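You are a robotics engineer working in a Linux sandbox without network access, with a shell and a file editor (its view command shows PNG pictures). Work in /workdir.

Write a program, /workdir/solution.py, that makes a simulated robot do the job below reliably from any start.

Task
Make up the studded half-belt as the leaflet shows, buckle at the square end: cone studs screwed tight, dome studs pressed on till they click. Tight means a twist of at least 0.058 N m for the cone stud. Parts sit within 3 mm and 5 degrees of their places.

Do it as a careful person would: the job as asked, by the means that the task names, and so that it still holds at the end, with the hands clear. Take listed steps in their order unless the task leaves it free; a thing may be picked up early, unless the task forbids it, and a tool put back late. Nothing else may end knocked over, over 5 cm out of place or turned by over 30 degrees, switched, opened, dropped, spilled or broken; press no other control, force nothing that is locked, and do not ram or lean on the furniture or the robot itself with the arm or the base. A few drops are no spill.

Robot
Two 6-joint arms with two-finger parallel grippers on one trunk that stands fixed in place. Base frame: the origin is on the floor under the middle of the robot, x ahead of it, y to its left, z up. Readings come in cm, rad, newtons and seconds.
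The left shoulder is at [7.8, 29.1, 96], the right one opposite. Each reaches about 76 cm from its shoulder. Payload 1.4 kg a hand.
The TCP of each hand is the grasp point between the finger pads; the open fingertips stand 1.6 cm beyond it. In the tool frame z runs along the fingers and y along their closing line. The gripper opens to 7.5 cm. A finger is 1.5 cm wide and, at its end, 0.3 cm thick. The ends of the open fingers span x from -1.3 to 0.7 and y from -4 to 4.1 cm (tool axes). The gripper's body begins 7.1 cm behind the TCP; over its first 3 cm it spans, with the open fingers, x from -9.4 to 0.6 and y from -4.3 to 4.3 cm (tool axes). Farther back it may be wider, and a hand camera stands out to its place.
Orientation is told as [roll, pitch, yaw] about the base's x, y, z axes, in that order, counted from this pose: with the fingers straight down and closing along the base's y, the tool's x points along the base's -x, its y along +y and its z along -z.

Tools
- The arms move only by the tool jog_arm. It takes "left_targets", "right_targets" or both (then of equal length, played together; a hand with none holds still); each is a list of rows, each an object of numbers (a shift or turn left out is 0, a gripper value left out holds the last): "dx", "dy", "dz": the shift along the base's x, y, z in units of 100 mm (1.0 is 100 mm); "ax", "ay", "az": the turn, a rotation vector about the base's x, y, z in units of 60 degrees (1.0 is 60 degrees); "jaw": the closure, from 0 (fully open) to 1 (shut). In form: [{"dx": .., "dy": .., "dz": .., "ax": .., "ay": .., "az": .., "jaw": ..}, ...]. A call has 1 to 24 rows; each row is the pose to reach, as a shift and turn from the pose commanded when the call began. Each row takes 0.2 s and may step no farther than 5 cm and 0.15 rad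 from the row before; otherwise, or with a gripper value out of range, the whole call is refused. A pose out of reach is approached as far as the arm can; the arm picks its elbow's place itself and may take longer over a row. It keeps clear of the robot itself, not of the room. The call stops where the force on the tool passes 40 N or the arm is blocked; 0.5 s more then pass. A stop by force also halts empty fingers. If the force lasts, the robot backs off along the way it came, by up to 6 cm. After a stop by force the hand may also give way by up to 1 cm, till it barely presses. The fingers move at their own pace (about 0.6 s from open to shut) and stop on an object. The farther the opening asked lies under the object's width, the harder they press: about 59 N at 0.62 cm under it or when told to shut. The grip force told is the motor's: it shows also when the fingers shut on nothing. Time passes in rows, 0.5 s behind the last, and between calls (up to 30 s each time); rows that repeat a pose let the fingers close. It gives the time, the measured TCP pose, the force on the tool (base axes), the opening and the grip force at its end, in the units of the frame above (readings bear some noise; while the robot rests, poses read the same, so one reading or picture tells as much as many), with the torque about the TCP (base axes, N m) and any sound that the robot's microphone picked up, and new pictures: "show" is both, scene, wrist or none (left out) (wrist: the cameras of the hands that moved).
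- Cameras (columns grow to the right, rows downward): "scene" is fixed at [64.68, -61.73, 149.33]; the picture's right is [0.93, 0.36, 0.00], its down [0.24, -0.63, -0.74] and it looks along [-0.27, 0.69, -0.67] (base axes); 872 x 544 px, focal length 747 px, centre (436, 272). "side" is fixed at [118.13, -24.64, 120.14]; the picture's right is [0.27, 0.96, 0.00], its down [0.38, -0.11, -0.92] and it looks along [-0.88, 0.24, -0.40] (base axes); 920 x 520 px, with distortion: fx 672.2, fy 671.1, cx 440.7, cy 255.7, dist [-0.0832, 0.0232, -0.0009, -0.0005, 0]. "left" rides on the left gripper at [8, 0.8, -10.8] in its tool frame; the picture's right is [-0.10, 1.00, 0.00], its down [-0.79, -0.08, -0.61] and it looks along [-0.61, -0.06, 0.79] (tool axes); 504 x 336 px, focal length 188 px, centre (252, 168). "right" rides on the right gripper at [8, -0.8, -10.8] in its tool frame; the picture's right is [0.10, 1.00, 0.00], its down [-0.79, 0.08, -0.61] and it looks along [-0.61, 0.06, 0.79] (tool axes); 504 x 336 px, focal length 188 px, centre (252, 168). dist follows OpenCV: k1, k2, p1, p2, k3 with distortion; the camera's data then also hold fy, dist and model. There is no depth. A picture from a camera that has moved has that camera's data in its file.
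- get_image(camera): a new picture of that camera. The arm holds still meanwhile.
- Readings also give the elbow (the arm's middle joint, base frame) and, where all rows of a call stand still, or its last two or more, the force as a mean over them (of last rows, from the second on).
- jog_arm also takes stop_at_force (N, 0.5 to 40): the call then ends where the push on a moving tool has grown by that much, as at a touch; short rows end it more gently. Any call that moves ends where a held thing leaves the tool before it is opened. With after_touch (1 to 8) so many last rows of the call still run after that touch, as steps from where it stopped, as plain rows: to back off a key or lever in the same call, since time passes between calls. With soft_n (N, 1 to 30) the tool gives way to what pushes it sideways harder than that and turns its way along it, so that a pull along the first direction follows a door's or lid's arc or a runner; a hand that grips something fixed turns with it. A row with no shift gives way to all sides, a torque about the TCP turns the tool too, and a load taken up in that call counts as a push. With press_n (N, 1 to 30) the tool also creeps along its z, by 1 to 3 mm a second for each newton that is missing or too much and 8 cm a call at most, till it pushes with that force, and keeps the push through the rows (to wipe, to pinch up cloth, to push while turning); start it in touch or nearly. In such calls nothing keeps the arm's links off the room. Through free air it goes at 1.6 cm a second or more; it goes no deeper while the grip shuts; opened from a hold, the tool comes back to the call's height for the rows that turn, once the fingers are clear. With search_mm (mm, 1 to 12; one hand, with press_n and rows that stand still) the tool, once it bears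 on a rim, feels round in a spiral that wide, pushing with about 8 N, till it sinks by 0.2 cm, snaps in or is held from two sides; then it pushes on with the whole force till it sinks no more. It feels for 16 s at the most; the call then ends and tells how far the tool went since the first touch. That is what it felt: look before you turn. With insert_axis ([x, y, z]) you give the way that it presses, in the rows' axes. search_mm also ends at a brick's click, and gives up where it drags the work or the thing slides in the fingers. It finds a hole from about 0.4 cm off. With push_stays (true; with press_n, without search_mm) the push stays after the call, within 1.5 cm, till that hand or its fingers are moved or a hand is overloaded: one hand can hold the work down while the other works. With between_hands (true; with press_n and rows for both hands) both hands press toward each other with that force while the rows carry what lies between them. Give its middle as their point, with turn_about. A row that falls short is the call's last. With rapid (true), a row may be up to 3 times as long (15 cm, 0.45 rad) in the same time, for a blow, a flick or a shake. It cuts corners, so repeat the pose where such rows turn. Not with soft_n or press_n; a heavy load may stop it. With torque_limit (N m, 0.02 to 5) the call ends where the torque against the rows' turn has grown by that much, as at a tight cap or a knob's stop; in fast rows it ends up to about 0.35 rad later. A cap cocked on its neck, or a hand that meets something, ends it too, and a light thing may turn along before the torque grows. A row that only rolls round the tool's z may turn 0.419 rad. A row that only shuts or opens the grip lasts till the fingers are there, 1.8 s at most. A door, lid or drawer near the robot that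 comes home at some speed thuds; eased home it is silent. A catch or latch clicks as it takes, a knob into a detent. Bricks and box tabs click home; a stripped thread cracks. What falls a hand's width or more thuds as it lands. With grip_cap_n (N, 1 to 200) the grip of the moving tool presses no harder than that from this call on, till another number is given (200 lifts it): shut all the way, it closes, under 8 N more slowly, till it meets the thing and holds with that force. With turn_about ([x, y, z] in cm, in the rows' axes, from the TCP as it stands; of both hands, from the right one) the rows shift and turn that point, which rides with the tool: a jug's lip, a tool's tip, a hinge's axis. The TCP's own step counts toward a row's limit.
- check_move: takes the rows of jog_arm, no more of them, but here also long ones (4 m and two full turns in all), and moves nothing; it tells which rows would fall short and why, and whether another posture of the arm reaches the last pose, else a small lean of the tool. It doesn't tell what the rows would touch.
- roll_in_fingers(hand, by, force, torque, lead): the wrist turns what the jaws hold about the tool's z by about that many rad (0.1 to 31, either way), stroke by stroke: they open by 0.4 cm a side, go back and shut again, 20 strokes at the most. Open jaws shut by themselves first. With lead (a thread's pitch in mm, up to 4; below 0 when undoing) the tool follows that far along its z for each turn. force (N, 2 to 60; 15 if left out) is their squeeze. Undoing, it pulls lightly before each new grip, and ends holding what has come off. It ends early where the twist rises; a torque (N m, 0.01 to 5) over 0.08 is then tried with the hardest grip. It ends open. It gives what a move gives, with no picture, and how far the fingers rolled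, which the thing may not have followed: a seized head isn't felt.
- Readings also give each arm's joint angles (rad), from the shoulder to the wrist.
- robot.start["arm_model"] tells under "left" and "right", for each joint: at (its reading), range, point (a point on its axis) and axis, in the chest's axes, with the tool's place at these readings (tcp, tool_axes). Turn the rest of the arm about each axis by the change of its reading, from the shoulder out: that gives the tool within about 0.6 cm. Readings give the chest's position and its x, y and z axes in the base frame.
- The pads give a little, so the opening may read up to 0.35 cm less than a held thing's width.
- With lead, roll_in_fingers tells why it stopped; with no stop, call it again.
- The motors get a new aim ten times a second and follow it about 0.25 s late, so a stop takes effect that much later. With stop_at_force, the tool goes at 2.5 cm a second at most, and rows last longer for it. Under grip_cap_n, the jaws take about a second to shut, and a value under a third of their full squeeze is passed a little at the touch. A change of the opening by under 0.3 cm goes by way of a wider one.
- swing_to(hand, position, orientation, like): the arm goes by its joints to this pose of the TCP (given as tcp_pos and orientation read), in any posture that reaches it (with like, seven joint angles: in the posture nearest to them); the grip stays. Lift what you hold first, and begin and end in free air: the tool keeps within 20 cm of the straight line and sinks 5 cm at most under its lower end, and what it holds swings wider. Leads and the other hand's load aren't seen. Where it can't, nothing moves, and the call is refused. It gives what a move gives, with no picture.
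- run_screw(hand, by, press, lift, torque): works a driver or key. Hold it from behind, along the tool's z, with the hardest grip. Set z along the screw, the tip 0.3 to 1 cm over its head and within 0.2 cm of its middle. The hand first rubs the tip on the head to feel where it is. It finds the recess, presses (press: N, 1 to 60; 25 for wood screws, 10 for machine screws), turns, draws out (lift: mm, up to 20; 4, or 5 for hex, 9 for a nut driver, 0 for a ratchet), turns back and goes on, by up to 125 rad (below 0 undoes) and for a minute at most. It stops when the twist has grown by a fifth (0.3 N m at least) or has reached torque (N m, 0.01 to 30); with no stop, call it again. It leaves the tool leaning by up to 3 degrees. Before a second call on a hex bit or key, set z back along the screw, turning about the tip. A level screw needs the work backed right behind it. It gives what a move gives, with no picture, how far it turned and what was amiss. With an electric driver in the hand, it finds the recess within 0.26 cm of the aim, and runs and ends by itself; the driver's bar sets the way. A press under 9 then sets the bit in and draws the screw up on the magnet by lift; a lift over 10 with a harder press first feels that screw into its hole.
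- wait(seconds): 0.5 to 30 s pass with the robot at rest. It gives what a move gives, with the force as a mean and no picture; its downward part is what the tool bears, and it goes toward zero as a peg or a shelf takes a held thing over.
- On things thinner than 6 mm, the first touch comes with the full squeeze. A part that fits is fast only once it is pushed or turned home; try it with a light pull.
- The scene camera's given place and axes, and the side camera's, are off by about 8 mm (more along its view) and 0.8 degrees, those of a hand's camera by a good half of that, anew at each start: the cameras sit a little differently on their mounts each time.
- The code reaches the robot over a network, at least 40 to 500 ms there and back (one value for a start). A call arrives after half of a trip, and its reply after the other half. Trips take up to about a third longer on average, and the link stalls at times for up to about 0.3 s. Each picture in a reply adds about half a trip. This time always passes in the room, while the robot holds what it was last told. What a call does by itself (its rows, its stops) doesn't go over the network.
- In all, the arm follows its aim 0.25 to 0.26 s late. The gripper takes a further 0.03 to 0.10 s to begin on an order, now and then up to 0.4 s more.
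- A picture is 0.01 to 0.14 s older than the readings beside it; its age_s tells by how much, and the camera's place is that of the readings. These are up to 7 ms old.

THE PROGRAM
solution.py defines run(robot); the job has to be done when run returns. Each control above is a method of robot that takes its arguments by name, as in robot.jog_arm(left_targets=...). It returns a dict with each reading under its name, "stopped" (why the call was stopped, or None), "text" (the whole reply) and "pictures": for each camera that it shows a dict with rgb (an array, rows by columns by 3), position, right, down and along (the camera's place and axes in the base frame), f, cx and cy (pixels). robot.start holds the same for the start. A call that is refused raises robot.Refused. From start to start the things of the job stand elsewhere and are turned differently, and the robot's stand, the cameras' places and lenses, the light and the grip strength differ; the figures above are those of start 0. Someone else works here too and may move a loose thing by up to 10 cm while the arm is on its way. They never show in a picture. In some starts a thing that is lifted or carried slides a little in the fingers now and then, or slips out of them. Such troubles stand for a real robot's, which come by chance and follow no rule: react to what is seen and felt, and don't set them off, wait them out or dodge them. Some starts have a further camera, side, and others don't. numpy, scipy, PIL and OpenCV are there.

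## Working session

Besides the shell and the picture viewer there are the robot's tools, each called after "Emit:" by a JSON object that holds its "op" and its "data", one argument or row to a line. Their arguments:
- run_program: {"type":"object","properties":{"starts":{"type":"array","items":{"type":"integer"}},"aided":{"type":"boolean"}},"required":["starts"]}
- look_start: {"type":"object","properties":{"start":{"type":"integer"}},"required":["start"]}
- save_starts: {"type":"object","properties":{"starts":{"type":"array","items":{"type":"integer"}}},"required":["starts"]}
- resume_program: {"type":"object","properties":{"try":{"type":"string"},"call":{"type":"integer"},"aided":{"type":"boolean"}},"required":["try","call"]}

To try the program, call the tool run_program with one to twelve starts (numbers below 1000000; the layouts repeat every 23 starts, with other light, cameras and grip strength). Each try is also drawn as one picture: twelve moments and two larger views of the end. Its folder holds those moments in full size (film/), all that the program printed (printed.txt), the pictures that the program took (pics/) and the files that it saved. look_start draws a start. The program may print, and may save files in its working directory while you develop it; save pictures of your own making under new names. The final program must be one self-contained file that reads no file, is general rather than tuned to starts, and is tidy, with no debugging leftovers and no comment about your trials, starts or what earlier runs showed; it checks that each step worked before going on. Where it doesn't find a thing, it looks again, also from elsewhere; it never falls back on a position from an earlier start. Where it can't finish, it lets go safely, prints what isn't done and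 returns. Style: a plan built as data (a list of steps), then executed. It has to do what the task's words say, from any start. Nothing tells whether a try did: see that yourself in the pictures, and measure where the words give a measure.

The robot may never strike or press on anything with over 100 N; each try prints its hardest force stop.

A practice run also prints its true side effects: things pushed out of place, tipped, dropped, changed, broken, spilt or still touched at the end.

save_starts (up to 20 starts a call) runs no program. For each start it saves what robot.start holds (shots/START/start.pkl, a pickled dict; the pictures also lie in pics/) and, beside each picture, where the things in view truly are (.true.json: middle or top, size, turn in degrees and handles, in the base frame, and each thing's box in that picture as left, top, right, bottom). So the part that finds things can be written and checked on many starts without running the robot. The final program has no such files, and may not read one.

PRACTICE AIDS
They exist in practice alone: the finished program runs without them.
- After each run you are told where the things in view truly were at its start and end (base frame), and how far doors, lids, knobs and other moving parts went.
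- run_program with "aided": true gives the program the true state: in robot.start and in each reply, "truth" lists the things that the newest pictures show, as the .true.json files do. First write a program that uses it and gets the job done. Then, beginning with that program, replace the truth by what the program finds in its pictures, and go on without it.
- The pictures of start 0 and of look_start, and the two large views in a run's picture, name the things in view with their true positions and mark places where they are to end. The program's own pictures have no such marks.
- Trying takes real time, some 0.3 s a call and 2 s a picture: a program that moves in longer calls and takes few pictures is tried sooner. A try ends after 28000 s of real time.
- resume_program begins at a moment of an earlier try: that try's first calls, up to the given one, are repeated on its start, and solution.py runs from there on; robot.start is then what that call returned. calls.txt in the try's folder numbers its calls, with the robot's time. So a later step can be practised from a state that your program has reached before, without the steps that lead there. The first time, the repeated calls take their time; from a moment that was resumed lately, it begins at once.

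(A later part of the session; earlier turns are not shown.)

```bash
cd /workdir/src; cat arm.py; cat harness.py xlib.py xw.py
```

```text
from survey import *

# ---------------------------------------------------------------- an arm

FULL_OPENING, FINGERTIP = 7.5, 1.65
LINK_MASSES = np.array([1.5, 1.0, 0.47, 0.4, 0.6])
JOINT_STRIDES = np.array([0.14, 0.07, 0.11, 0.12, 0.25, 0.3])  # rad per row; in faster rows the tool dips
JOINT_STIFFNESS = np.repeat([40000.0, 5000.0], 3)  # N cm / rad
# What is learned about an arm: joint offsets, sag per N m and flex, the root's pose, and a remainder near the last look
ERROR_SPREADS = np.repeat([0.015, 0.05, 0.0015, 0.01, 0.25, 1.8, 0.015, 0.12, 0.005], 3)
JOINT_ERRORS, FLEX, ROOT_ERROR, REMAINDER = slice(15), slice(12, 15), slice(15, 21), slice(21, 27)


class Trouble(Exception):
    """A step did not work, and maybe track of a thing was lost."""

    def __init__(self, what, lost=None):
        super().__init__(what)
        self.lost = lost


def hand_things(pose, opening, mount):
    fingers = [Thing(kind, pose @ Pose([0, side * opening / 2, 0])) for kind, side in (("first finger", -1), ("second finger", 1))]
    return [Thing("hand", pose), Thing("camera", pose @ mount)] + fingers


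def unlearned_errors(side):
    """The covariance of an arm's errors before any look. In a middle posture, the flex makes up for the joints' offsets."""
    root = np.diag(ERROR_SPREADS)
    root[FLEX] -= jacobian(*forward_kinematics(side, [0, 0, 2.1, 1.0, np.pi / 2, 0]))[:3] @ root[:6]
    return root @ root.T


def parking_posture(side, eye):
    """The posture, swung outward no farther than needed, in which an arm hides next to nothing of the bench from an eye."""
    rays = np.array(list(itertools.product(range(28, 73, 4), range(-26, 23, 4), [75]))) - eye
    postures = [np.array([-swing, 0, 1.8, 1.35, np.pi / 2, 0]) for swing in (0.45, 1.0, 1.6, 2.4)]
    limbs = [trace(forward_kinematics(side, q)[1][1:5], 3, closed=False)[0] for q in postures]
    limbs = [np.vstack([points, points[-1] - 8 * UP, points[-1] - 16 * UP]) - eye for points in limbs]
    hidden = [np.mean(norm(np.cross(rays[:, None], points)).min(1) < 7 * norm(rays)) for points in limbs]
    return postures[np.argmin(hidden + 0.02 * np.arange(4))]


class Arm:
    """One arm. Its poses are true poses in the work frame; its readings' errors are learned from pictures."""

    def __init__(self, robot, name):
        self.robot, self.name, self.side = robot, name, 1 if name == "left" else -1
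        self.base, self.held, self.lead, self.last_seen = Pose(), None, np.zeros(6), np.zeros(6)
        self.errors, self.errors_cov, self.clicked = np.zeros_like(ERROR_SPREADS), unlearned_errors(self.side), False
        self.mount = self.read_pose(robot.start).inverse() @ camera_pose(robot.start["pictures"][name])
        self.tool, self.camera, *self.fingers = hand_things(Pose(), FULL_OPENING, self.mount)
        self.tool.riders = [self.camera] + self.fingers
        self.take(robot.start)
        self.command = self.joints
        self.home = parking_posture(self.side, robot.start["pictures"]["scene"]["position"])
        self.reserve, self.awkward = 0.36, []  # cm of reach left unused; postures in which there was trouble

    def read_pose(self, reply):
        return Pose(reply[self.name + "_tcp_pos"], Rotation.from_euler("xyz", reply[self.name + "_orientation"]).as_matrix() @ DOWN)

    def take(self, reply):
        self.reply, self.opening = reply, reply[self.name + "_grip_width"]
        self.push, self.twist = reply[self.name + "_wrist_force"][2], reply[self.name + "_torque"][2]
        self.joints = inverse_kinematics(self.side, self.read_pose(reply))[0]
        self.tool.move_to(self.model(self.joints)[0])
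        for finger, side in zip(self.fingers, (-1, 1)):
            finger.move_to(self.tool @ Pose([0, side * self.opening / 2, 0]))

    def error_terms(self, q):
        """How each joint's error depends on the learned values, the true base, and the local remainder's weight."""
        pose, points, axes = forward_kinematics(self.side, q)
        centres = np.vstack([(points[1:4] + points[2:5]) / 2, points[5] + np.outer([3.5, 8.0], pose.R[:, 2])])
        moments = np.cross(centres - points[:, None], -0.0981 * UP) * LINK_MASSES[:, None]
        load = np.triu(np.einsum("jlk,jk->jl", moments, axes), -1).sum(1)
        J = jacobian(pose, points, axes) * np.repeat([[1], [100]], 3, 0)
        flex = np.linalg.solve(J @ J.T + np.eye(6), J)[:3].T
        base = self.base.moved(self.errors[ROOT_ERROR], self.root)
        return np.hstack([np.eye(6), np.diag(load), flex]), base, np.exp(-norm(q - self.last_seen))

    def model(self, q):
        """The true tool pose at some joint readings, and its derivative by the learned values."""
        terms, base, nearness = self.error_terms(q)
        pose, points, axes = forward_kinematics(self.side, q + terms @ self.errors[JOINT_ERRORS])
        pose, points, axes = base @ pose, base.at(points), axes @ base.R.T
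        by_base = np.eye(6)
        by_base[:3, 3:] = np.cross(np.eye(3), pose.p - points[0]).T
        slopes = np.hstack([jacobian(pose, points, axes) @ terms, by_base, nearness * np.eye(6)])
        return pose.moved(nearness * self.errors[REMAINDER], pose.p), slopes

    def solve(self, pose, rounds=4):
        """The joint readings that bring the tool to a true pose, and how many cm inside its reach that is."""
        aim = pose
        for left in range(rounds, -1, -1):
            q, spare = inverse_kinematics(self.side, self.base.inverse() @ aim, self.reserve, self.errors[FLEX])
            if left:
                beyond = max(0, self.reserve - spare) * self.base.R @ rot(-self.side * q[0] * UP)[:, 0]
                aim = aim.moved(pose - self.model(q)[0].shifted(beyond), aim.p)
        room = np.minimum(q - JOINT_RANGE[:, 0], JOINT_RANGE[:, 1] - q).min()
        return q, min(spare - self.reserve, 10 * room - 0.4)

    def doubt(self):
        """Moves the remainder to the present posture; gives the covariance of the tool's pose there."""
        fade = np.ones_like(self.errors)
        fade[REMAINDER] = self.error_terms(self.joints)[2]
        self.errors, self.last_seen = self.errors * fade, self.joints
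        fade[REMAINDER] *= 0.9
        self.errors_cov = self.errors_cov * np.outer(fade, fade) + np.diag((1 - fade ** 2) * ERROR_SPREADS ** 2)
        J = self.model(self.joints)[1]
        return J @ self.errors_cov @ J.T + spread(0.12, 0.4)

    def learn(self, cov):
        """Takes in that the tool has been seen at its present pose, with this covariance."""
        before = self.errors
        for _ in range(3):
            pose, J = self.model(self.joints)
            gain = self.errors_cov @ J.T @ np.linalg.inv(J @ self.errors_cov @ J.T + 3 * cov + spread(0.02, 0.08))
            self.errors = before + gain @ (self.tool - pose + J @ (self.errors - before))
        self.errors_cov = self.errors_cov - gain @ J @ self.errors_cov
        self.errors[REMAINDER] += self.tool - self.model(self.joints)[0]

    def jog(self, path, opening=None, **options):
        """Commands the joints along a path; tells whether a torque limit stopped it."""
        steps, pace = [self.command], 2.3 if options.get("rapid") else 1
        for q in np.clip(path, *JOINT_RANGE.T):
            marks = [forward_kinematics(self.side, mark)[0] for mark in np.linspace(steps[-1], q, 5)]
            strides = norm(np.reshape([b - a for a, b in zip(marks, marks[1:])], (4, 2, 3)))
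            rows = max((4 * strides / [3.8, 0.125]).max() / pace, (np.abs(q - steps[-1]) / JOINT_STRIDES).max())
            steps += list(np.linspace(steps[-1], q, int(rows) + 2)[1:])
        show = options.pop("show", "none")
        for first in range(0, len(steps) - 1, 24):
            part = np.array(steps[first:first + 25])
            start, *poses = (forward_kinematics(self.side, q)[0] for q in part)
            rows = [dict(zip(("dx", "dy", "dz", "ax", "ay", "az"),
                             np.r_[(pose.p - start.p) / 10, rotvec(pose.R @ start.R.T) / (60 * DEG)].tolist())) for pose in poses]
            if opening is not None:
                rows[0]["jaw"] = float(np.clip(1 - opening / FULL_OPENING, 0, 1))
            reply = self.robot.jog_arm(**{self.name + "_targets": rows}, **options,
                                       show=show if first + 25 >= len(steps) else "none")
            self.take(reply)
            short = "out of reach" in reply["text"]
            self.command = self.joints if reply["stopped"] or short else part[-1]
            self.clicked |= bool(re.search("heard:.*(snap|click)", reply["text"]))
            if self.held and (self.opening < 0.15 or "left the tool" in reply["text"]):
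                raise Trouble(f"the {self.held.kind} slipped out of the fingers", self.release())
            if short:
                raise Trouble(f"the {self.name} arm fell short of a pose")
            if reply["stopped"] and "torque" not in reply["stopped"]:
                if (spare := self.solve(self.tool)[1]) < 0.9:  # near full stretch, the joints' friction reads as a great force
                    self.reserve += max(spare, 0) + 0.25
                    self.jog([self.solve(self.tool)[0]])
                raise Trouble(reply["stopped"])
            if reply["stopped"]:
                return True
        return False

    def hold(self, thing, carry):
        self.held, self.carry, thing.strayed = thing, carry, True
        self.tool.riders.append(thing)

    def release(self):
        thing, self.held = self.held, None
        self.tool.riders.remove(thing)
        return thing

    def placing(self, pose):
        """The tool pose that gives the held part a pose."""
        return pose @ self.held.inverse() @ self.tool

    def lowest(self, pose, parts=()):
        """How high the lowest point of some parts, or of the whole hand and its load, would be at a tool pose."""
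        return min((pose @ self.tool.inverse()).at(thing.corners)[:, 2].min() for thing in parts or self.tool.family())

    def along(self, poses, opening=None, **options):
        """Moves through poses that are meant relative to where the tool now is."""
        lag = self.command - self.solve(self.tool)[0]
        return self.jog([self.solve(pose)[0] + lag for pose in poses], opening, **options)

    def slide(self, shift, step=1.0, opening=None, **options):
        count = int(norm(shift) / step) + 1
        return self.along([self.tool.shifted(shift * (i + 1) / count) for i in range(count)], opening, **options)

    def set_jaws(self, opening, force=200, **options):
        return self.jog([self.command], opening, grip_cap_n=force, **options)

    def pressing(self, poses, force, **options):
        """Moves through poses while the fingertips press straight down with about a force, which they must already do."""
        path = [self.solve(pose)[0] for pose in [self.tool] + poses]
        path = [q + force * self.give(q) for q in path]
        return self.jog(path[1:] + (self.command - path[0]), **options)

    def give(self, q):
        """How far the command must lead each joint for the fingertips to press straight down with 1 N."""
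        pose, points, axes = forward_kinematics(self.side, q)
        return np.cross(pose.at(FINGERTIP * UP) - points, axes)[:, 2] / JOINT_STIFFNESS

    def press(self, force):
        """Changes the downward push by about so many newtons."""
        self.jog([self.command + share * force * self.give(self.joints) for share in (0.5, 1)])

    def sweep(self, poses, lag, opening, force=0.0, **options):
        """Sets the jaws and moves through poses, pressing down with a force.

        lag learns, for the next such move, how far the command must lead the joints and the force at its end.
        """
        now = self.command - self.solve(self.tool)[0]
        shares = np.sqrt(np.linspace(0, 1, len(poses) + 1)[1:])
        path = [self.solve(pose)[0] + now + share * (lag[:6] - now) for pose, share in zip(poses, shares)]
        path = [q + (force + share * lag[6]) * self.give(q) for q, share in zip(path, shares)]
        self.jog([self.command] + path, opening, **options)
        if norm(self.tool.p - poses[-1].p) > 1.2:
            raise Trouble("something holds the hand off its way")
        end = poses[-1]
        if force:
            lag[:6], lag[6] = 0.75 * lag[:6], np.clip(lag[6] + 0.4 * (force - self.push), -8, 8)
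            end = end.shifted((self.tool.p - end.p) * UP)
        lag[:6] += 0.6 * (self.solve(end)[0] - self.joints)

    def approach(self, goal, before=(), opening=None, **options):
        """Comes down to a pose slowly and always in the same way, so that friction and backlash repeat themselves."""
        path = [self.solve(goal.shifted(height * UP))[0] + self.lead - [aside, 0, 0, 0, 0, 0]
                for height, aside in zip(np.linspace(1, 0, 6), (0.009, 0.005, 0.002, 0, 0, 0))]
        self.jog([*before, *path], opening, **options)
        if not self.touching:
            change = self.command - self.joints - self.lead
            self.lead = self.lead + change * (0.6 if norm(self.tool.p - goal.p) < 0.15 else 1)

    def settle(self, goal, within):
        """Repeats the approach till the readings have the fingertips at a pose, or on something in their way."""
        for attempt in range(4):
            self.approach(goal)
            if self.touching or norm(self.tips_off(goal) / within) < 1 + 0.2 * attempt:
                break

    def tips_off(self, goal):
        return self.tool.at(FINGERTIP * UP) - goal.at(FINGERTIP * UP)

    def lower(self, goal, press=0.55):
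        """Goes on down to a pose in short steps; gives up where the command is press cm ahead of the tool."""
        aim = height = self.tool.p[2] - goal.p[2]
        while height > 0.08 and height - aim < press:
            aims = aim - np.clip(height, 0.15, 0.3) * np.array([0.5, 1])
            self.jog([self.solve(goal.shifted(a * UP))[0] + self.lead for a in aims])
            aim, height = aims[-1], self.tool.p[2] - goal.p[2]
        return height - aim

    def ease_off(self):
        """Rises till the hand hardly presses any more."""
        for _ in range(4):
            if self.push > 2.5:
                self.slide(self.push / 20 * UP)

    def travel(self, goal, opening=None, clear=4.8, **options):
        """Goes to a pose, keeping the hand and its load so high above the bench on the way."""
        ends = [self.solve(pose)[0] for pose in (self.tool, goal)]
        marks = np.linspace(*ends, int(np.abs(ends[1] - ends[0]).max() / 0.12) + 2)
        poses = [self.model(q)[0] for q in marks]
        lifts = [max(0, clear - self.lowest(pose), 5 - 2 * self.leaflet_gap(pose, q)) for pose, q in zip(poses, marks)]
        lifts[-1] = max(lifts[-1], 1.5)
        path = [self.solve(pose.shifted(lift * UP))[0] for pose, lift in zip(poses, lifts)]
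        self.command, self.lead = self.command - self.lead, np.zeros(6)
        self.approach(goal, path[:1] + path, opening, **options)

    def park(self):
        """Draws the arm back to its own side, out of the other's way and the scene camera's."""
        start, home = (forward_kinematics(self.side, q)[0] for q in (self.command, self.home))
        if norm(start.p - home.p) > 3:
            lifted = start.shifted(np.clip(home.p[2] - 12 - start.p[2], 0, 6) * UP)
            self.jog([inverse_kinematics(self.side, lifted, 1.5)[0], self.home])

    def leaflet_gap(self, pose, q):
        """How much room the motor that sticks out from the wrist has to the leaflets."""
        read, points, axes = forward_kinematics(self.side, q)
        return LEAFLET.local(pose.at(read.local(points[4] + 7 * self.side * axes[4])))[2] - 4

    def strain(self, pose):
        """What it costs to work at a pose; endless where the arm cannot."""
        q, spare = self.solve(pose, 2)
        if spare < 0.04 or (spare := min(spare, trunk_gap(self.side, q))) < 0.04:
            return np.inf
        shunned = sum(3 * np.exp(-(norm(q - other) / 0.4) ** 2) for other in self.awkward)
        cramped = 2 * max(0, 2.15 - spare) ** 2 + 0.15 * max(0, 3 - self.leaflet_gap(pose, q)) ** 2
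        return cramped + 0.2 * q[5] ** 2 + 0.2 * (q[4] - np.pi / 2) ** 2 + shunned

    @property
    def touching(self):
        return self.push > 7.5

    @property
    def root(self):
        return self.base.at(arm_root(self.side))

    def heading(self, point):
        return bearing(point - self.root)

# ================= dev harness
import pickle, os, sys, time, traceback
np.set_printoptions(precision=2, suppress=True, linewidth=220)
_out = None
def say(*a, **k):
    global _out
    if _out is None: _out = open('out.txt', 'w')
    __import__("builtins").print(*[round(float(x), 2) if isinstance(x, (float, np.floating)) else x for x in a], file=_out, flush=True, **k)
def extra(r):
    return ' | '.join(l for l in r['text'].split('\n') if not l.startswith(('left_', 'right_', 'chest', 't:', 'left joints', 'right joints', 'pictures')))
class Spy:
    def __init__(s, robot, n=0):
        s._r, s.start, s.Refused, s.n, s.log, s.truth = robot, robot.start, robot.Refused, n, [], robot.start.get('truth')
    def __getattr__(s, name):
        def f(**kw):
            s.n += 1
            r = getattr(s._r, name)(**kw)
            if r.get('truth') and r.get('pictures'): s.truth = r['truth']
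            s.log.append((s.n, name, kw, {k: v for k, v in r.items() if k != 'pictures'}))
            e = re.sub(r'stops so far: [^|]*(\| )?', '', extra(r))
            if e and name != 'get_image': say('   #%d' % s.n, e[:110])
            return r
        return f
def draw(view, sc=2):
    im = cv2.resize(np.ascontiguousarray(view.rgb[..., ::-1].astype(np.uint8)), None, fx=sc, fy=sc, interpolation=cv2.INTER_CUBIC)
    e = Edges(view, view.things).search(1.5)
    for uv, w, m in zip(e.uv, e.weight, e.miss()):
        cv2.circle(im, tuple(int(round(k)) for k in (uv + .5) * sc - .5), 0, (255, 0, 0) if w < 0.3 else (0, 255, 0) if abs(m) < 0.5 else (0, 0, 255), -1)
    return im[:460] if view.size[0] < 600 else im
OFF = {'buckle tab': -1.8, 'ring tab': -1.25, 'backing strap': -0.5}
def true_frame(spy):
    if not hasattr(Spy, 'W'):
        L = pickle.load(open('/workdir/tmp/layouts.pkl', 'rb'))
        f = [t for t in spy.truth if t['name'] == 'filler strip'][0]['centre']
        i = min(L, key=lambda i: min(norm(p[:2] - f[:2]) for k, p, R in L[i]['things'] if k == 'filler strip'))
        k, p, R = L[i]['things'][0]
        Spy.W = Pose(p, rot(round(bearing(R[:, 0]) / (45 * DEG)) * 45 * DEG * UP)).inverse()
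    return Spy.W
def truth(b, t):
    if not b.robot.truth: return ''
    W = true_frame(b.robot); own = Thing(t.kind).corners
    c = t.at([OFF.get(t.kind, 0), 0, (own[:, 2].max() + own[:, 2].min()) / 2])
    m = [x for x in b.robot.truth if x['name'] == t.kind]
    if not m: return ''
    x = min(m, key=lambda x: norm(W.at(x['centre']) - c))
    return f"[true-est {W.at(x['centre']) - c} foot {x['foot_top_z'][0] - 74:.1f} tilt {x.get('tilt')} yaw {x.get('yaw')}]"
_look = Bench.look
LOOKS = []
def look(b, arm, *a, **k):
    before = arm.tool.shifted(); g0 = arm.held and arm.tool.inverse() @ arm.held; t = time.time()
    view = _look(b, arm, *a, **k)
    s = ''; LOOKS.append((b.robot.n, arm.name, arm.joints, None, before.p, before.R, arm.tool.p, arm.tool.R, arm.errors, arm.base.p, arm.base.R))
    if arm.held:
        g = arm.tool.inverse() @ arm.held
        s = f'held {g.p - g0.p} {rotvec(g.R @ g0.R.T) / DEG} m={arm.held.match or 0:.2f} {truth(b, arm.held)}'
    low = [f'{t.kind}:{t.match:.1f}' for t in b.things if t.shown > 15 and t.match < 0.3]
    say(f'  look#{b.robot.n}', arm.name[0], arm.tool.p - before.p, round(norm(rotvec(arm.tool.R @ before.R.T)) / DEG, 1), f'M{matching(b.standing()):.2f}', s, *low)
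    os.makedirs('v', exist_ok=True); cv2.imwrite(f'v/{b.robot.n:03d}{arm.name[0]}.jpg', draw(view), [1, 95, cv2.IMWRITE_JPEG_SAMPLING_FACTOR, cv2.IMWRITE_JPEG_SAMPLING_FACTOR_444])
    return view
Bench.look = look
class _P(pickle.Pickler):
    def persistent_id(s, o):
        if isinstance(o, View) and o.size[0] > 600: return ('view', dict(f=o.f, cx=o.centre[0] + .5, cy=o.centre[1] + .5, rgb=o.rgb.astype(np.uint8)), o.p, o.R)
        if isinstance(o, Spy): return ('robot',)
        if isinstance(o, Shape): return ('shape', [k for k, v in SHAPES.items() if v is o][0])
        if isinstance(o, type) and globals().get(o.__name__) is o and o.__module__ == Pose.__module__: return ('class', o.__name__)
def checkpoint(b, tag=''):
    os.makedirs('ck', exist_ok=True)
    with open(f'ck/{b.robot.n}.pkl', 'wb') as f: _P(f).dump((b, getattr(Spy, 'W', None)))
def restore(path, spy):
    class U(pickle.Unpickler):
        def persistent_load(s, k): return spy if k[0] == 'robot' else View(k[1], Pose(*k[2:])) if k[0] == 'view' else SHAPES[k[1]] if k[0] == 'shape' else globals()[k[1]]
    b, W = U(open(path, 'rb')).load()
    if W is not None: Spy.W = W
    Thing.covered = Thing.strayed = False
    vars(b).setdefault('mirages', [])
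    for a in b.arms: vars(a).setdefault("reserve", 0.36); vars(a).setdefault("awkward", [])
    return b
def st(arm):
    r = arm.reply; n = arm.name
    return f"#{arm.robot.n} F{np.array(r[n+'_wrist_force'])} T{np.array(r[n+'_torque'])} w{r[n+'_grip_width']} g{r[n+'_grasp_force']}"
def rawtruth(b, t):
    W = true_frame(b.robot)
    m = [x for x in b.robot.truth if x['name'] == t.kind]
    return min(m, key=lambda x: norm(W.at(x['centre']) - t.p))

T0 = time.time()
def print(*a): say('!!', *a)
_take_up = take_up
def take_up(b, thing, c):
    y, r, p = Rotation.from_matrix(c.grip.R @ DOWN).as_euler('ZXY') / DEG
    say(f'  take {type(c.grip).__name__} {c.arm.name} cost {c.cost:.1f} pitch {-p:.0f} roll {r:.0f} at {c.grip.point} from {thing.p} to {c.end.p} spare {c.arm.solve(c.start @ c.grip)[1]:.1f} {c.arm.solve(c.end @ c.grip)[1]:.1f}')
    _take_up(b, thing, c); say('   got', st(c.arm))
_carry_out = carry_out
def carry_out(b, step, again):
    say(f'== {step.part} {step.x} #{b.robot.n} t={b.robot.log[-1][3].get("t") if b.robot.log else 0} real={time.time() - T0:.0f}'); checkpoint(b)
    _carry_out(b, step, again)
_run = run
_Bench = Bench
def whole(robot, ck=None, steps=None):
    global leaflet, prepare
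    spy = Spy(robot, ck[1] if ck else 0)
    if spy.truth and not ck: true_frame(spy)
    if steps is not None:
        plan = [leaflet()[i] for i in steps]; leaflet = lambda: plan
    if ck:
        b = restore(f'/workdir/runs/{ck[0]}/ck/{ck[1]}.pkl', spy)
        Bench.__init__ = lambda s, r: vars(s).update(vars(b)); prepare = lambda b, a: None
    try: _run(spy)
    except Exception: say(traceback.format_exc())
    say(f'end real={time.time() - T0:.0f}')
    pickle.dump((spy.log, LOOKS), open('log.pkl', 'wb'))
def run(robot):
    whole(robot, globals().get('CK'), globals().get('STEPS'))
```

Emit:
{"op": "run_program", "data": {
  "starts": [317,318,319,320,321,322],
  "aided": true
}}

```text
start 317: the program ran to its end; ended at 1708 s after 464 calls; force stops 0; side effects: none; picture: runs/061_start317/film.png
truly, at the start (base frame, cm): buckle tab middle [35.4, -0.2, 75.5], turned -71.0 degrees; ring tab middle [60.6, -24.1, 75.5], turned 135.0 degrees; filler strip middle [76.0, -6.9, 75.5], turned -48.0 degrees; face strap middle [57.6, 9.8, 75.4], turned -50.0 degrees; rosette washer middle [48.8, -9.3, 75.3], turned -40.0 degrees; rosette washer middle [53.1, -12.9, 75.3], turned -40.0 degrees; cone stud middle [37.9, -10.9, 75.0], turned -75.0 degrees; cone stud middle [41.1, -15.4, 75.0], turned -105.0 degrees; cone stud middle [44.6, -19.7, 75.0], turned 95.0 degrees; cone stud middle [55.0, -32.0, 75.0], turned -131.0 degrees; dome stud middle [42.2, -9.8, 74.6], turned -85.0 degrees; dome stud middle [46.2, -16.3, 74.6], turned -54.0 degrees; dome stud middle [50.4, -18.0, 74.6], turned -15.0 degrees; strap rest middle [35.4, -0.4, 74.6], turned -71.0 degrees; brown box lid flap middle [25.3, 23.5, 74.1], turned to 0.0 degrees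 (shut 90.0, open 0.0); brown box right lid wing middle [12.3, 21.9, 74.1], turned to 0.0 degrees (shut 90.0, open 0.0)
truly, at the end (base frame, cm): buckle tab middle [35.4, -0.2, 75.5], turned -71.0 degrees; ring tab middle [60.6, -24.1, 75.5], turned 135.0 degrees; filler strip middle [76.0, -6.9, 75.5], turned -48.0 degrees; face strap middle [57.6, 9.8, 75.4], turned -50.0 degrees; rosette washer middle [48.8, -9.3, 75.3], turned -40.0 degrees; rosette washer middle [53.1, -12.9, 75.3], turned -40.0 degrees; cone stud middle [51.5, 0.0, 77.2], turned 7.0 degrees; cone stud middle [41.1, -15.4, 75.0], turned -105.0 degrees; cone stud middle [61.3, -9.9, 77.2], turned -162.0 degrees; cone stud middle [55.0, -32.0, 75.0], turned -131.0 degrees; dome stud middle [56.4, -4.9, 76.4], turned -73.0 degrees; dome stud middle [52.0, -10.0, 74.8], turned -81.0 degrees; dome stud middle [58.8, -7.3, 76.4], turned 89.0 degrees; brown box left lid wing middle [26.9, 36.5, 74.1], turned to 0.0 degrees (shut 90.0, open 0.0); brown box left back ear middle [21.1, 43.6, 74.1], turned to 0.0 degrees (shut 90.0, open 0.0); brown box lid middle [19.4, 29.4, 74.1], turned to 0.0 degrees (shut 90.0, open 0.0)
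truly, parts that move: brown box lid flap turns from 90 (shut) to 0 (open) degrees: 0 at the start, 0 to 0 on the way, 0 at the end; brown box right lid wing turns from 90 (shut) to 0 (open) degrees: 0 at the start, 0 to 0 on the way, 0 at the end; brown box left lid wing turns from 90 (shut) to 0 (open) degrees: 0 at the start, 0 to 0 on the way, 0 at the end; brown box left back ear turns from 90 (shut) to 0 (open) degrees: 0 at the start, 0 to 0 on the way, 0 at the end; brown box lid turns from 90 (shut) to 0 (open) degrees: 0 at the start, 0 to 0 on the way, 0 at the end

start 318: the program ran to its end; ended at 1220 s after 325 calls; force stops 0; side effects: none; picture: runs/061_start318/film.png
truly, at the start (base frame, cm): buckle tab middle [29.7, 16.3, 75.5], turned -76.0 degrees; ring tab middle [54.1, -13.2, 75.5], turned 136.0 degrees; filler strip middle [68.7, 6.3, 75.5], turned -68.0 degrees; face strap middle [50.7, 22.8, 75.4], turned -37.0 degrees; rosette washer middle [45.2, 1.3, 75.3], turned -47.0 degrees; rosette washer middle [49.0, -2.8, 75.3], turned -47.0 degrees; cone stud middle [32.8, -0.2, 75.0], turned 176.0 degrees; cone stud middle [35.0, 5.2, 75.0], turned -31.0 degrees; cone stud middle [43.8, -11.8, 75.0], turned -45.0 degrees; cone stud middle [40.6, -8.1, 75.0], turned 115.0 degrees; dome stud middle [42.0, 5.7, 74.6], turned 85.0 degrees; dome stud middle [38.5, -4.7, 74.6], turned -37.0 degrees; dome stud middle [43.7, -4.1, 74.6], turned -90.0 degrees; strap rest middle [29.8, 16.1, 74.6], turned -76.0 degrees; strap rest middle [50.7, 22.8, 74.6], turned -37.0 degrees; brown box lid flap middle [21.8, 34.1, 74.1], turned to 0.0 degrees (shut 90.0, open 0.0)
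truly, at the end (base frame, cm): buckle tab middle [29.7, 16.3, 75.5], turned -76.0 degrees; ring tab middle [54.1, -13.2, 75.5], turned 136.0 degrees; filler strip middle [68.7, 6.3, 75.5], turned -68.0 degrees; face strap middle [50.7, 22.8, 75.4], turned -37.0 degrees; rosette washer middle [45.2, 1.3, 75.3], turned -47.0 degrees; rosette washer middle [49.0, -2.8, 75.3], turned -47.0 degrees; cone stud middle [32.8, -0.2, 75.0], turned 176.0 degrees; cone stud middle [48.1, 10.6, 77.2], turned 128.0 degrees; cone stud middle [58.0, 0.7, 77.2], turned -143.0 degrees; cone stud middle [40.5, -8.1, 75.0], turned 111.0 degrees; dome stud middle [55.4, 3.2, 76.4], turned 56.0 degrees; dome stud middle [38.5, -4.7, 74.6], turned -38.0 degrees; dome stud middle [48.1, 0.4, 74.8], turned -42.0 degrees; brown box lid flap middle [21.8, 34.1, 74.1], turned to 0.0 degrees (shut 90.0, open 0.0); brown box left lid wing middle [23.4, 47.1, 74.1], turned to 0.0 degrees (shut 90.0, open 0.0); brown box lid middle [15.9, 40.0, 74.1], turned to 0.0 degrees (shut 90.0, open 0.0)
truly, parts that move: brown box lid flap turns from 90 (shut) to 0 (open) degrees: 0 at the start, 0 to 0 on the way, 0 at the end; brown box left lid wing turns from 90 (shut) to 0 (open) degrees: 0 at the start, 0 to 0 on the way, 0 at the end; brown box lid turns from 90 (shut) to 0 (open) degrees: 0 at the start, 0 to 0 on the way, 0 at the end

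start 319: the program ran to its end; ended at 806 s after 233 calls; force stops 0; side effects: none; picture: runs/061_start319/film.png
truly, at the start (base frame, cm): buckle tab middle [29.1, 3.2, 75.5], turned -15.0 degrees; ring tab middle [54.6, -25.2, 75.5], turned 145.0 degrees; filler strip middle [71.7, 1.7, 75.5], turned -37.0 degrees; face strap middle [55.7, 16.4, 75.4], turned -61.0 degrees; rosette washer middle [45.6, -6.4, 75.3], turned -51.0 degrees; rosette washer middle [49.2, -10.8, 75.3], turned -51.0 degrees; cone stud middle [37.9, -6.6, 75.0], turned -20.0 degrees; cone stud middle [34.6, -9.4, 75.0], turned -60.0 degrees; cone stud middle [44.0, -17.9, 75.0], turned 16.0 degrees; cone stud middle [47.2, -20.5, 75.0], turned -3.0 degrees; dome stud middle [36.4, -2.7, 74.6], turned 18.0 degrees; dome stud middle [39.9, -11.8, 74.6], turned -39.0 degrees; dome stud middle [52.1, -14.9, 74.6], turned 79.0 degrees; strap rest middle [29.2, 3.2, 74.6], turned -15.0 degrees; brown box lid flap middle [21.8, 27.0, 74.1], turned to 0.0 degrees (shut 90.0, open 0.0); backing strap middle [52.7, -1.1, 75.6], turned -45.0 degrees
truly, at the end (base frame, cm): buckle tab middle [29.1, 3.2, 75.5], turned -15.0 degrees; ring tab middle [54.0, -25.3, 75.5], turned 145.0 degrees; filler strip middle [71.7, 1.7, 75.5], turned -37.0 degrees; face strap middle [55.7, 16.4, 75.4], turned -61.0 degrees; rosette washer middle [45.6, -6.4, 75.3], turned -51.0 degrees; rosette washer middle [49.2, -10.8, 75.3], turned -51.0 degrees; cone stud middle [48.4, 3.1, 77.2], turned -156.0 degrees; cone stud middle [34.4, -9.1, 75.0], turned -60.0 degrees; cone stud middle [58.6, -6.5, 77.2], turned 18.0 degrees; cone stud middle [52.5, -12.3, 74.5], turned 23.0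 degrees; dome stud middle [36.1, -2.5, 74.6], turned 18.0 degrees; dome stud middle [39.9, -11.8, 74.6], turned -39.0 degrees; dome stud middle [52.2, -11.0, 74.7], turned -79.0 degrees; brown box left lid wing middle [23.4, 40.0, 74.1], turned to 0.0 degrees (shut 90.0, open 0.0); brown box left back ear middle [17.6, 47.2, 74.1], turned to 0.0 degrees (shut 90.0, open 0.0); brown box lid middle [15.9, 32.9, 74.1], turned to 0.0 degrees (shut 90.0, open 0.0)
truly, parts that move: brown box lid flap turns from 90 (shut) to 0 (open) degrees: 0 at the start, 0 to 0 on the way, 0 at the end; brown box left lid wing turns from 90 (shut) to 0 (open) degrees: 0 at the start, 0 to 0 on the way, 0 at the end; brown box left back ear turns from 90 (shut) to 0 (open) degrees: 0 at the start, 0 to 0 on the way, 0 at the end; brown box lid turns from 90 (shut) to 0 (open) degrees: 0 at the start, 0 to 0 on the way, 0 at the end

start 320: the program ran to its end; ended at 965 s after 292 calls; force stops 0; side effects: none; picture: runs/061_start320/film.png
truly, at the start (base frame, cm): buckle tab middle [34.2, 8.5, 75.5], turned -42.0 degrees; ring tab middle [60.0, -20.1, 75.5], turned 132.0 degrees; filler strip middle [70.6, 3.2, 75.5], turned -44.0 degrees; face strap middle [58.9, 20.8, 75.4], turned -38.0 degrees; rosette washer middle [48.2, -1.4, 75.3], turned -40.0 degrees; rosette washer middle [52.4, -5.1, 75.3], turned -40.0 degrees; cone stud middle [42.6, 2.8, 75.0], turned 166.0 degrees; cone stud middle [40.4, -7.1, 75.0], turned 2.0 degrees; cone stud middle [46.9, -12.7, 75.0], turned -49.0 degrees; cone stud middle [51.9, -14.8, 75.0], turned 164.0 degrees; dome stud middle [39.1, -0.9, 74.6], turned 60.0 degrees; dome stud middle [45.6, -8.4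, 74.6], turned 83.0 degrees; dome stud middle [58.2, -10.9, 74.6], turned 135.0 degrees; strap rest middle [34.3, 8.4, 74.6], turned -42.0 degrees; brown box lid flap middle [25.3, 30.5, 74.1], turned to 0.0 degrees (shut 90.0, open 0.0); strap rest middle [58.9, 20.8, 74.6], turned -38.0 degrees
truly, at the end (base frame, cm): buckle tab middle [34.2, 8.5, 75.5], turned -42.0 degrees; ring tab middle [60.0, -20.1, 75.5], turned 132.0 degrees; filler strip middle [70.6, 3.2, 75.5], turned -44.0 degrees; face strap middle [58.9, 20.8, 75.4], turned -38.0 degrees; rosette washer middle [48.2, -1.4, 75.3], turned -40.0 degrees; rosette washer middle [52.4, -5.1, 75.3], turned -40.0 degrees; cone stud middle [51.6, 6.9, 77.2], turned -105.0 degrees; cone stud middle [40.4, -7.1, 75.0], turned 2.0 degrees; cone stud middle [47.1, -12.5, 75.0], turned -50.0 degrees; cone stud middle [61.8, -2.7, 77.2], turned 9.0 degrees; dome stud middle [56.7, 2.1, 76.4], turned 77.0 degrees; dome stud middle [59.1, -0.2, 76.4], turned 85.0 degrees; dome stud middle [54.2, 4.5, 76.4], turned 68.0 degrees; brown box left lid wing middle [26.9, 43.5, 74.1], turned to 0.0 degrees (shut 90.0, open 0.0); brown box lid middle [19.4, 36.4, 74.1], turned to 0.0 degrees (shut 90.0, open 0.0); brown box lid flap middle [25.3, 30.5, 74.1], turned to 0.0 degrees (shut 90.0, open 0.0)
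truly, parts that move: brown box lid flap turns from 90 (shut) to 0 (open) degrees: 0 at the start, 0 to 0 on the way, 0 at the end; brown box left lid wing turns from 90 (shut) to 0 (open) degrees: 0 at the start, 0 to 0 on the way, 0 at the end; brown box lid turns from 90 (shut) to 0 (open) degrees: 0 at the start, 0 to 0 on the way, 0 at the end

start 321: the program ran to its end; ended at 1849 s after 461 calls; force stops 0; side effects: none; picture: runs/061_start321/film.png
truly, at the start (base frame, cm): buckle tab middle [30.9, 19.6, 75.5], turned -36.0 degrees; ring tab middle [55.8, -9.3, 75.5], turned 100.0 degrees; filler strip middle [72.0, 9.2, 75.5], turned -40.0 degrees; face strap middle [55.2, 24.7, 75.4], turned -47.0 degrees; rosette washer middle [43.3, 9.3, 75.3], turned -43.0 degrees; rosette washer middle [47.4, 5.5, 75.3], turned -43.0 degrees; cone stud middle [30.8, 9.8, 75.0], turned -27.0 degrees; cone stud middle [33.0, 6.7, 75.0], turned -117.0 degrees; cone stud middle [48.8, -3.7, 75.0], turned -179.0 degrees; cone stud middle [42.0, -0.5, 75.0], turned 140.0 degrees; dome stud middle [35.7, 11.9, 74.6], turned -12.0 degrees; dome stud middle [39.7, 14.2, 74.6], turned -35.0 degrees; dome stud middle [40.7, 3.4, 74.6], turned 57.0 degrees; strap rest middle [31.0, 19.5, 74.6], turned -36.0 degrees; brown box lid flap middle [21.8, 41.2, 74.1], turned to 0.0 degrees (shut 90.0, open 0.0); strap rest middle [55.2, 24.7, 74.6], turned -47.0 degrees
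truly, at the end (base frame, cm): buckle tab middle [30.9, 19.6, 75.5], turned -36.0 degrees; ring tab middle [55.8, -9.3, 75.5], turned 100.0 degrees; filler strip middle [72.0, 9.2, 75.5], turned -40.0 degrees; face strap middle [55.2, 24.7, 75.4], turned -47.0 degrees; rosette washer middle [43.3, 9.3, 75.3], turned -43.0 degrees; rosette washer middle [47.4, 5.5, 75.3], turned -43.0 degrees; cone stud middle [30.8, 9.8, 75.0], turned -27.0 degrees; cone stud middle [33.0, 6.7, 75.0], turned -117.0 degrees; cone stud middle [53.6, -1.0, 74.5], turned -106.0 degrees; cone stud middle [42.0, -0.5, 75.0], turned 140.0 degrees; dome stud middle [35.7, 11.9, 74.6], turned -12.0 degrees; dome stud middle [39.7, 14.2, 74.6], turned -35.0 degrees; dome stud middle [40.7, 3.4, 74.6], turned 57.0 degrees; brown box lid flap middle [21.8, 41.2, 74.1], turned to 0.0 degrees (shut 90.0, open 0.0); brown box lid middle [15.9, 47.1, 74.1], turned to 0.0 degrees (shut 90.0, open 0.0); brown box left lid wing middle [23.3, 54.2, 74.1], turned to 0.0 degrees (shut 90.0, open 0.0)
truly, parts that move: brown box lid flap turns from 90 (shut) to 0 (open) degrees: 0 at the start, 0 to 0 on the way, 0 at the end; brown box lid turns from 90 (shut) to 0 (open) degrees: 0 at the start, 0 to 0 on the way, 0 at the end; brown box left lid wing turns from 90 (shut) to 0 (open) degrees: 0 at the start, 0 to 0 on the way, 0 at the end

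start 322: the program ran to its end; ended at 1642 s after 478 calls; force stops 1, the hardest at 50 N; side effects: none; picture: runs/061_start322/film.png
truly, at the start (base frame, cm): buckle tab middle [27.2, 14.7, 75.5], turned -55.0 degrees; ring tab middle [54.1, -11.8, 75.5], turned 133.0 degrees; filler strip middle [65.1, 10.1, 75.5], turned -54.0 degrees; face strap middle [48.0, 25.5, 75.4], turned -46.0 degrees; rosette washer middle [41.2, 5.9, 75.3], turned -41.0 degrees; rosette washer middle [45.5, 2.2, 75.3], turned -41.0 degrees; cone stud middle [34.4, 2.9, 75.0], turned 23.0 degrees; cone stud middle [30.2, 2.1, 75.0], turned -144.0 degrees; cone stud middle [47.4, -5.5, 75.0], turned -79.0 degrees; cone stud middle [39.3, -6.1, 75.0], turned 105.0 degrees; dome stud middle [34.6, 8.2, 74.6], turned 74.0 degrees; dome stud middle [36.3, -2.3, 74.6], turned 8.0 degrees; dome stud middle [40.7, -1.0, 74.6], turned -172.0 degrees; washer rest middle [43.3, 4.1, 74.6], turned -41.0 degrees; strap rest middle [27.3, 14.5, 74.6], turned -55.0 degrees; strap rest middle [48.0, 25.5, 74.6], turned -46.0 degrees
truly, at the end (base frame, cm): buckle tab middle [26.8, 14.6, 75.5], turned -53.0 degrees; ring tab middle [54.1, -11.8, 75.5], turned 133.0 degrees; filler strip middle [65.1, 10.1, 75.5], turned -54.0 degrees; face strap middle [48.0, 25.5, 75.4], turned -46.0 degrees; rosette washer middle [41.3, 6.0, 75.3], turned -41.0 degrees; rosette washer middle [45.6, 2.4, 75.3], turned -41.0 degrees; cone stud middle [44.1, 13.8, 77.2], turned -78.0 degrees; cone stud middle [28.8, 4.4, 74.5], turned -145.0 degrees; cone stud middle [54.3, 4.1, 77.2], turned 29.0 degrees; cone stud middle [39.3, -6.0, 75.0], turned 97.0 degrees; dome stud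 middle [51.7, 6.6, 76.4], turned 60.0 degrees; dome stud middle [46.7, 11.3, 76.4], turned 124.0 degrees; dome stud middle [49.2, 9.0, 76.4], turned 58.0 degrees; brown box lid flap middle [18.2, 37.6, 74.1], turned to 0.0 degrees (shut 90.0, open 0.0); brown box left lid wing middle [19.8, 50.6, 74.1], turned to 0.0 degrees (shut 90.0, open 0.0); brown box lid middle [12.3, 43.5, 74.1], turned to 0.0 degrees (shut 90.0, open 0.0)
truly, parts that move: brown box lid flap turns from 90 (shut) to 0 (open) degrees: 0 at the start, 0 to 0 on the way, 0 at the end; brown box left lid wing turns from 90 (shut) to 0 (open) degrees: 0 at the start, 0 to 0 on the way, 0 at the end; brown box lid turns from 90 (shut) to 0 (open) degrees: 0 at the start, 0 to 0 on the way, 0 at the end
```

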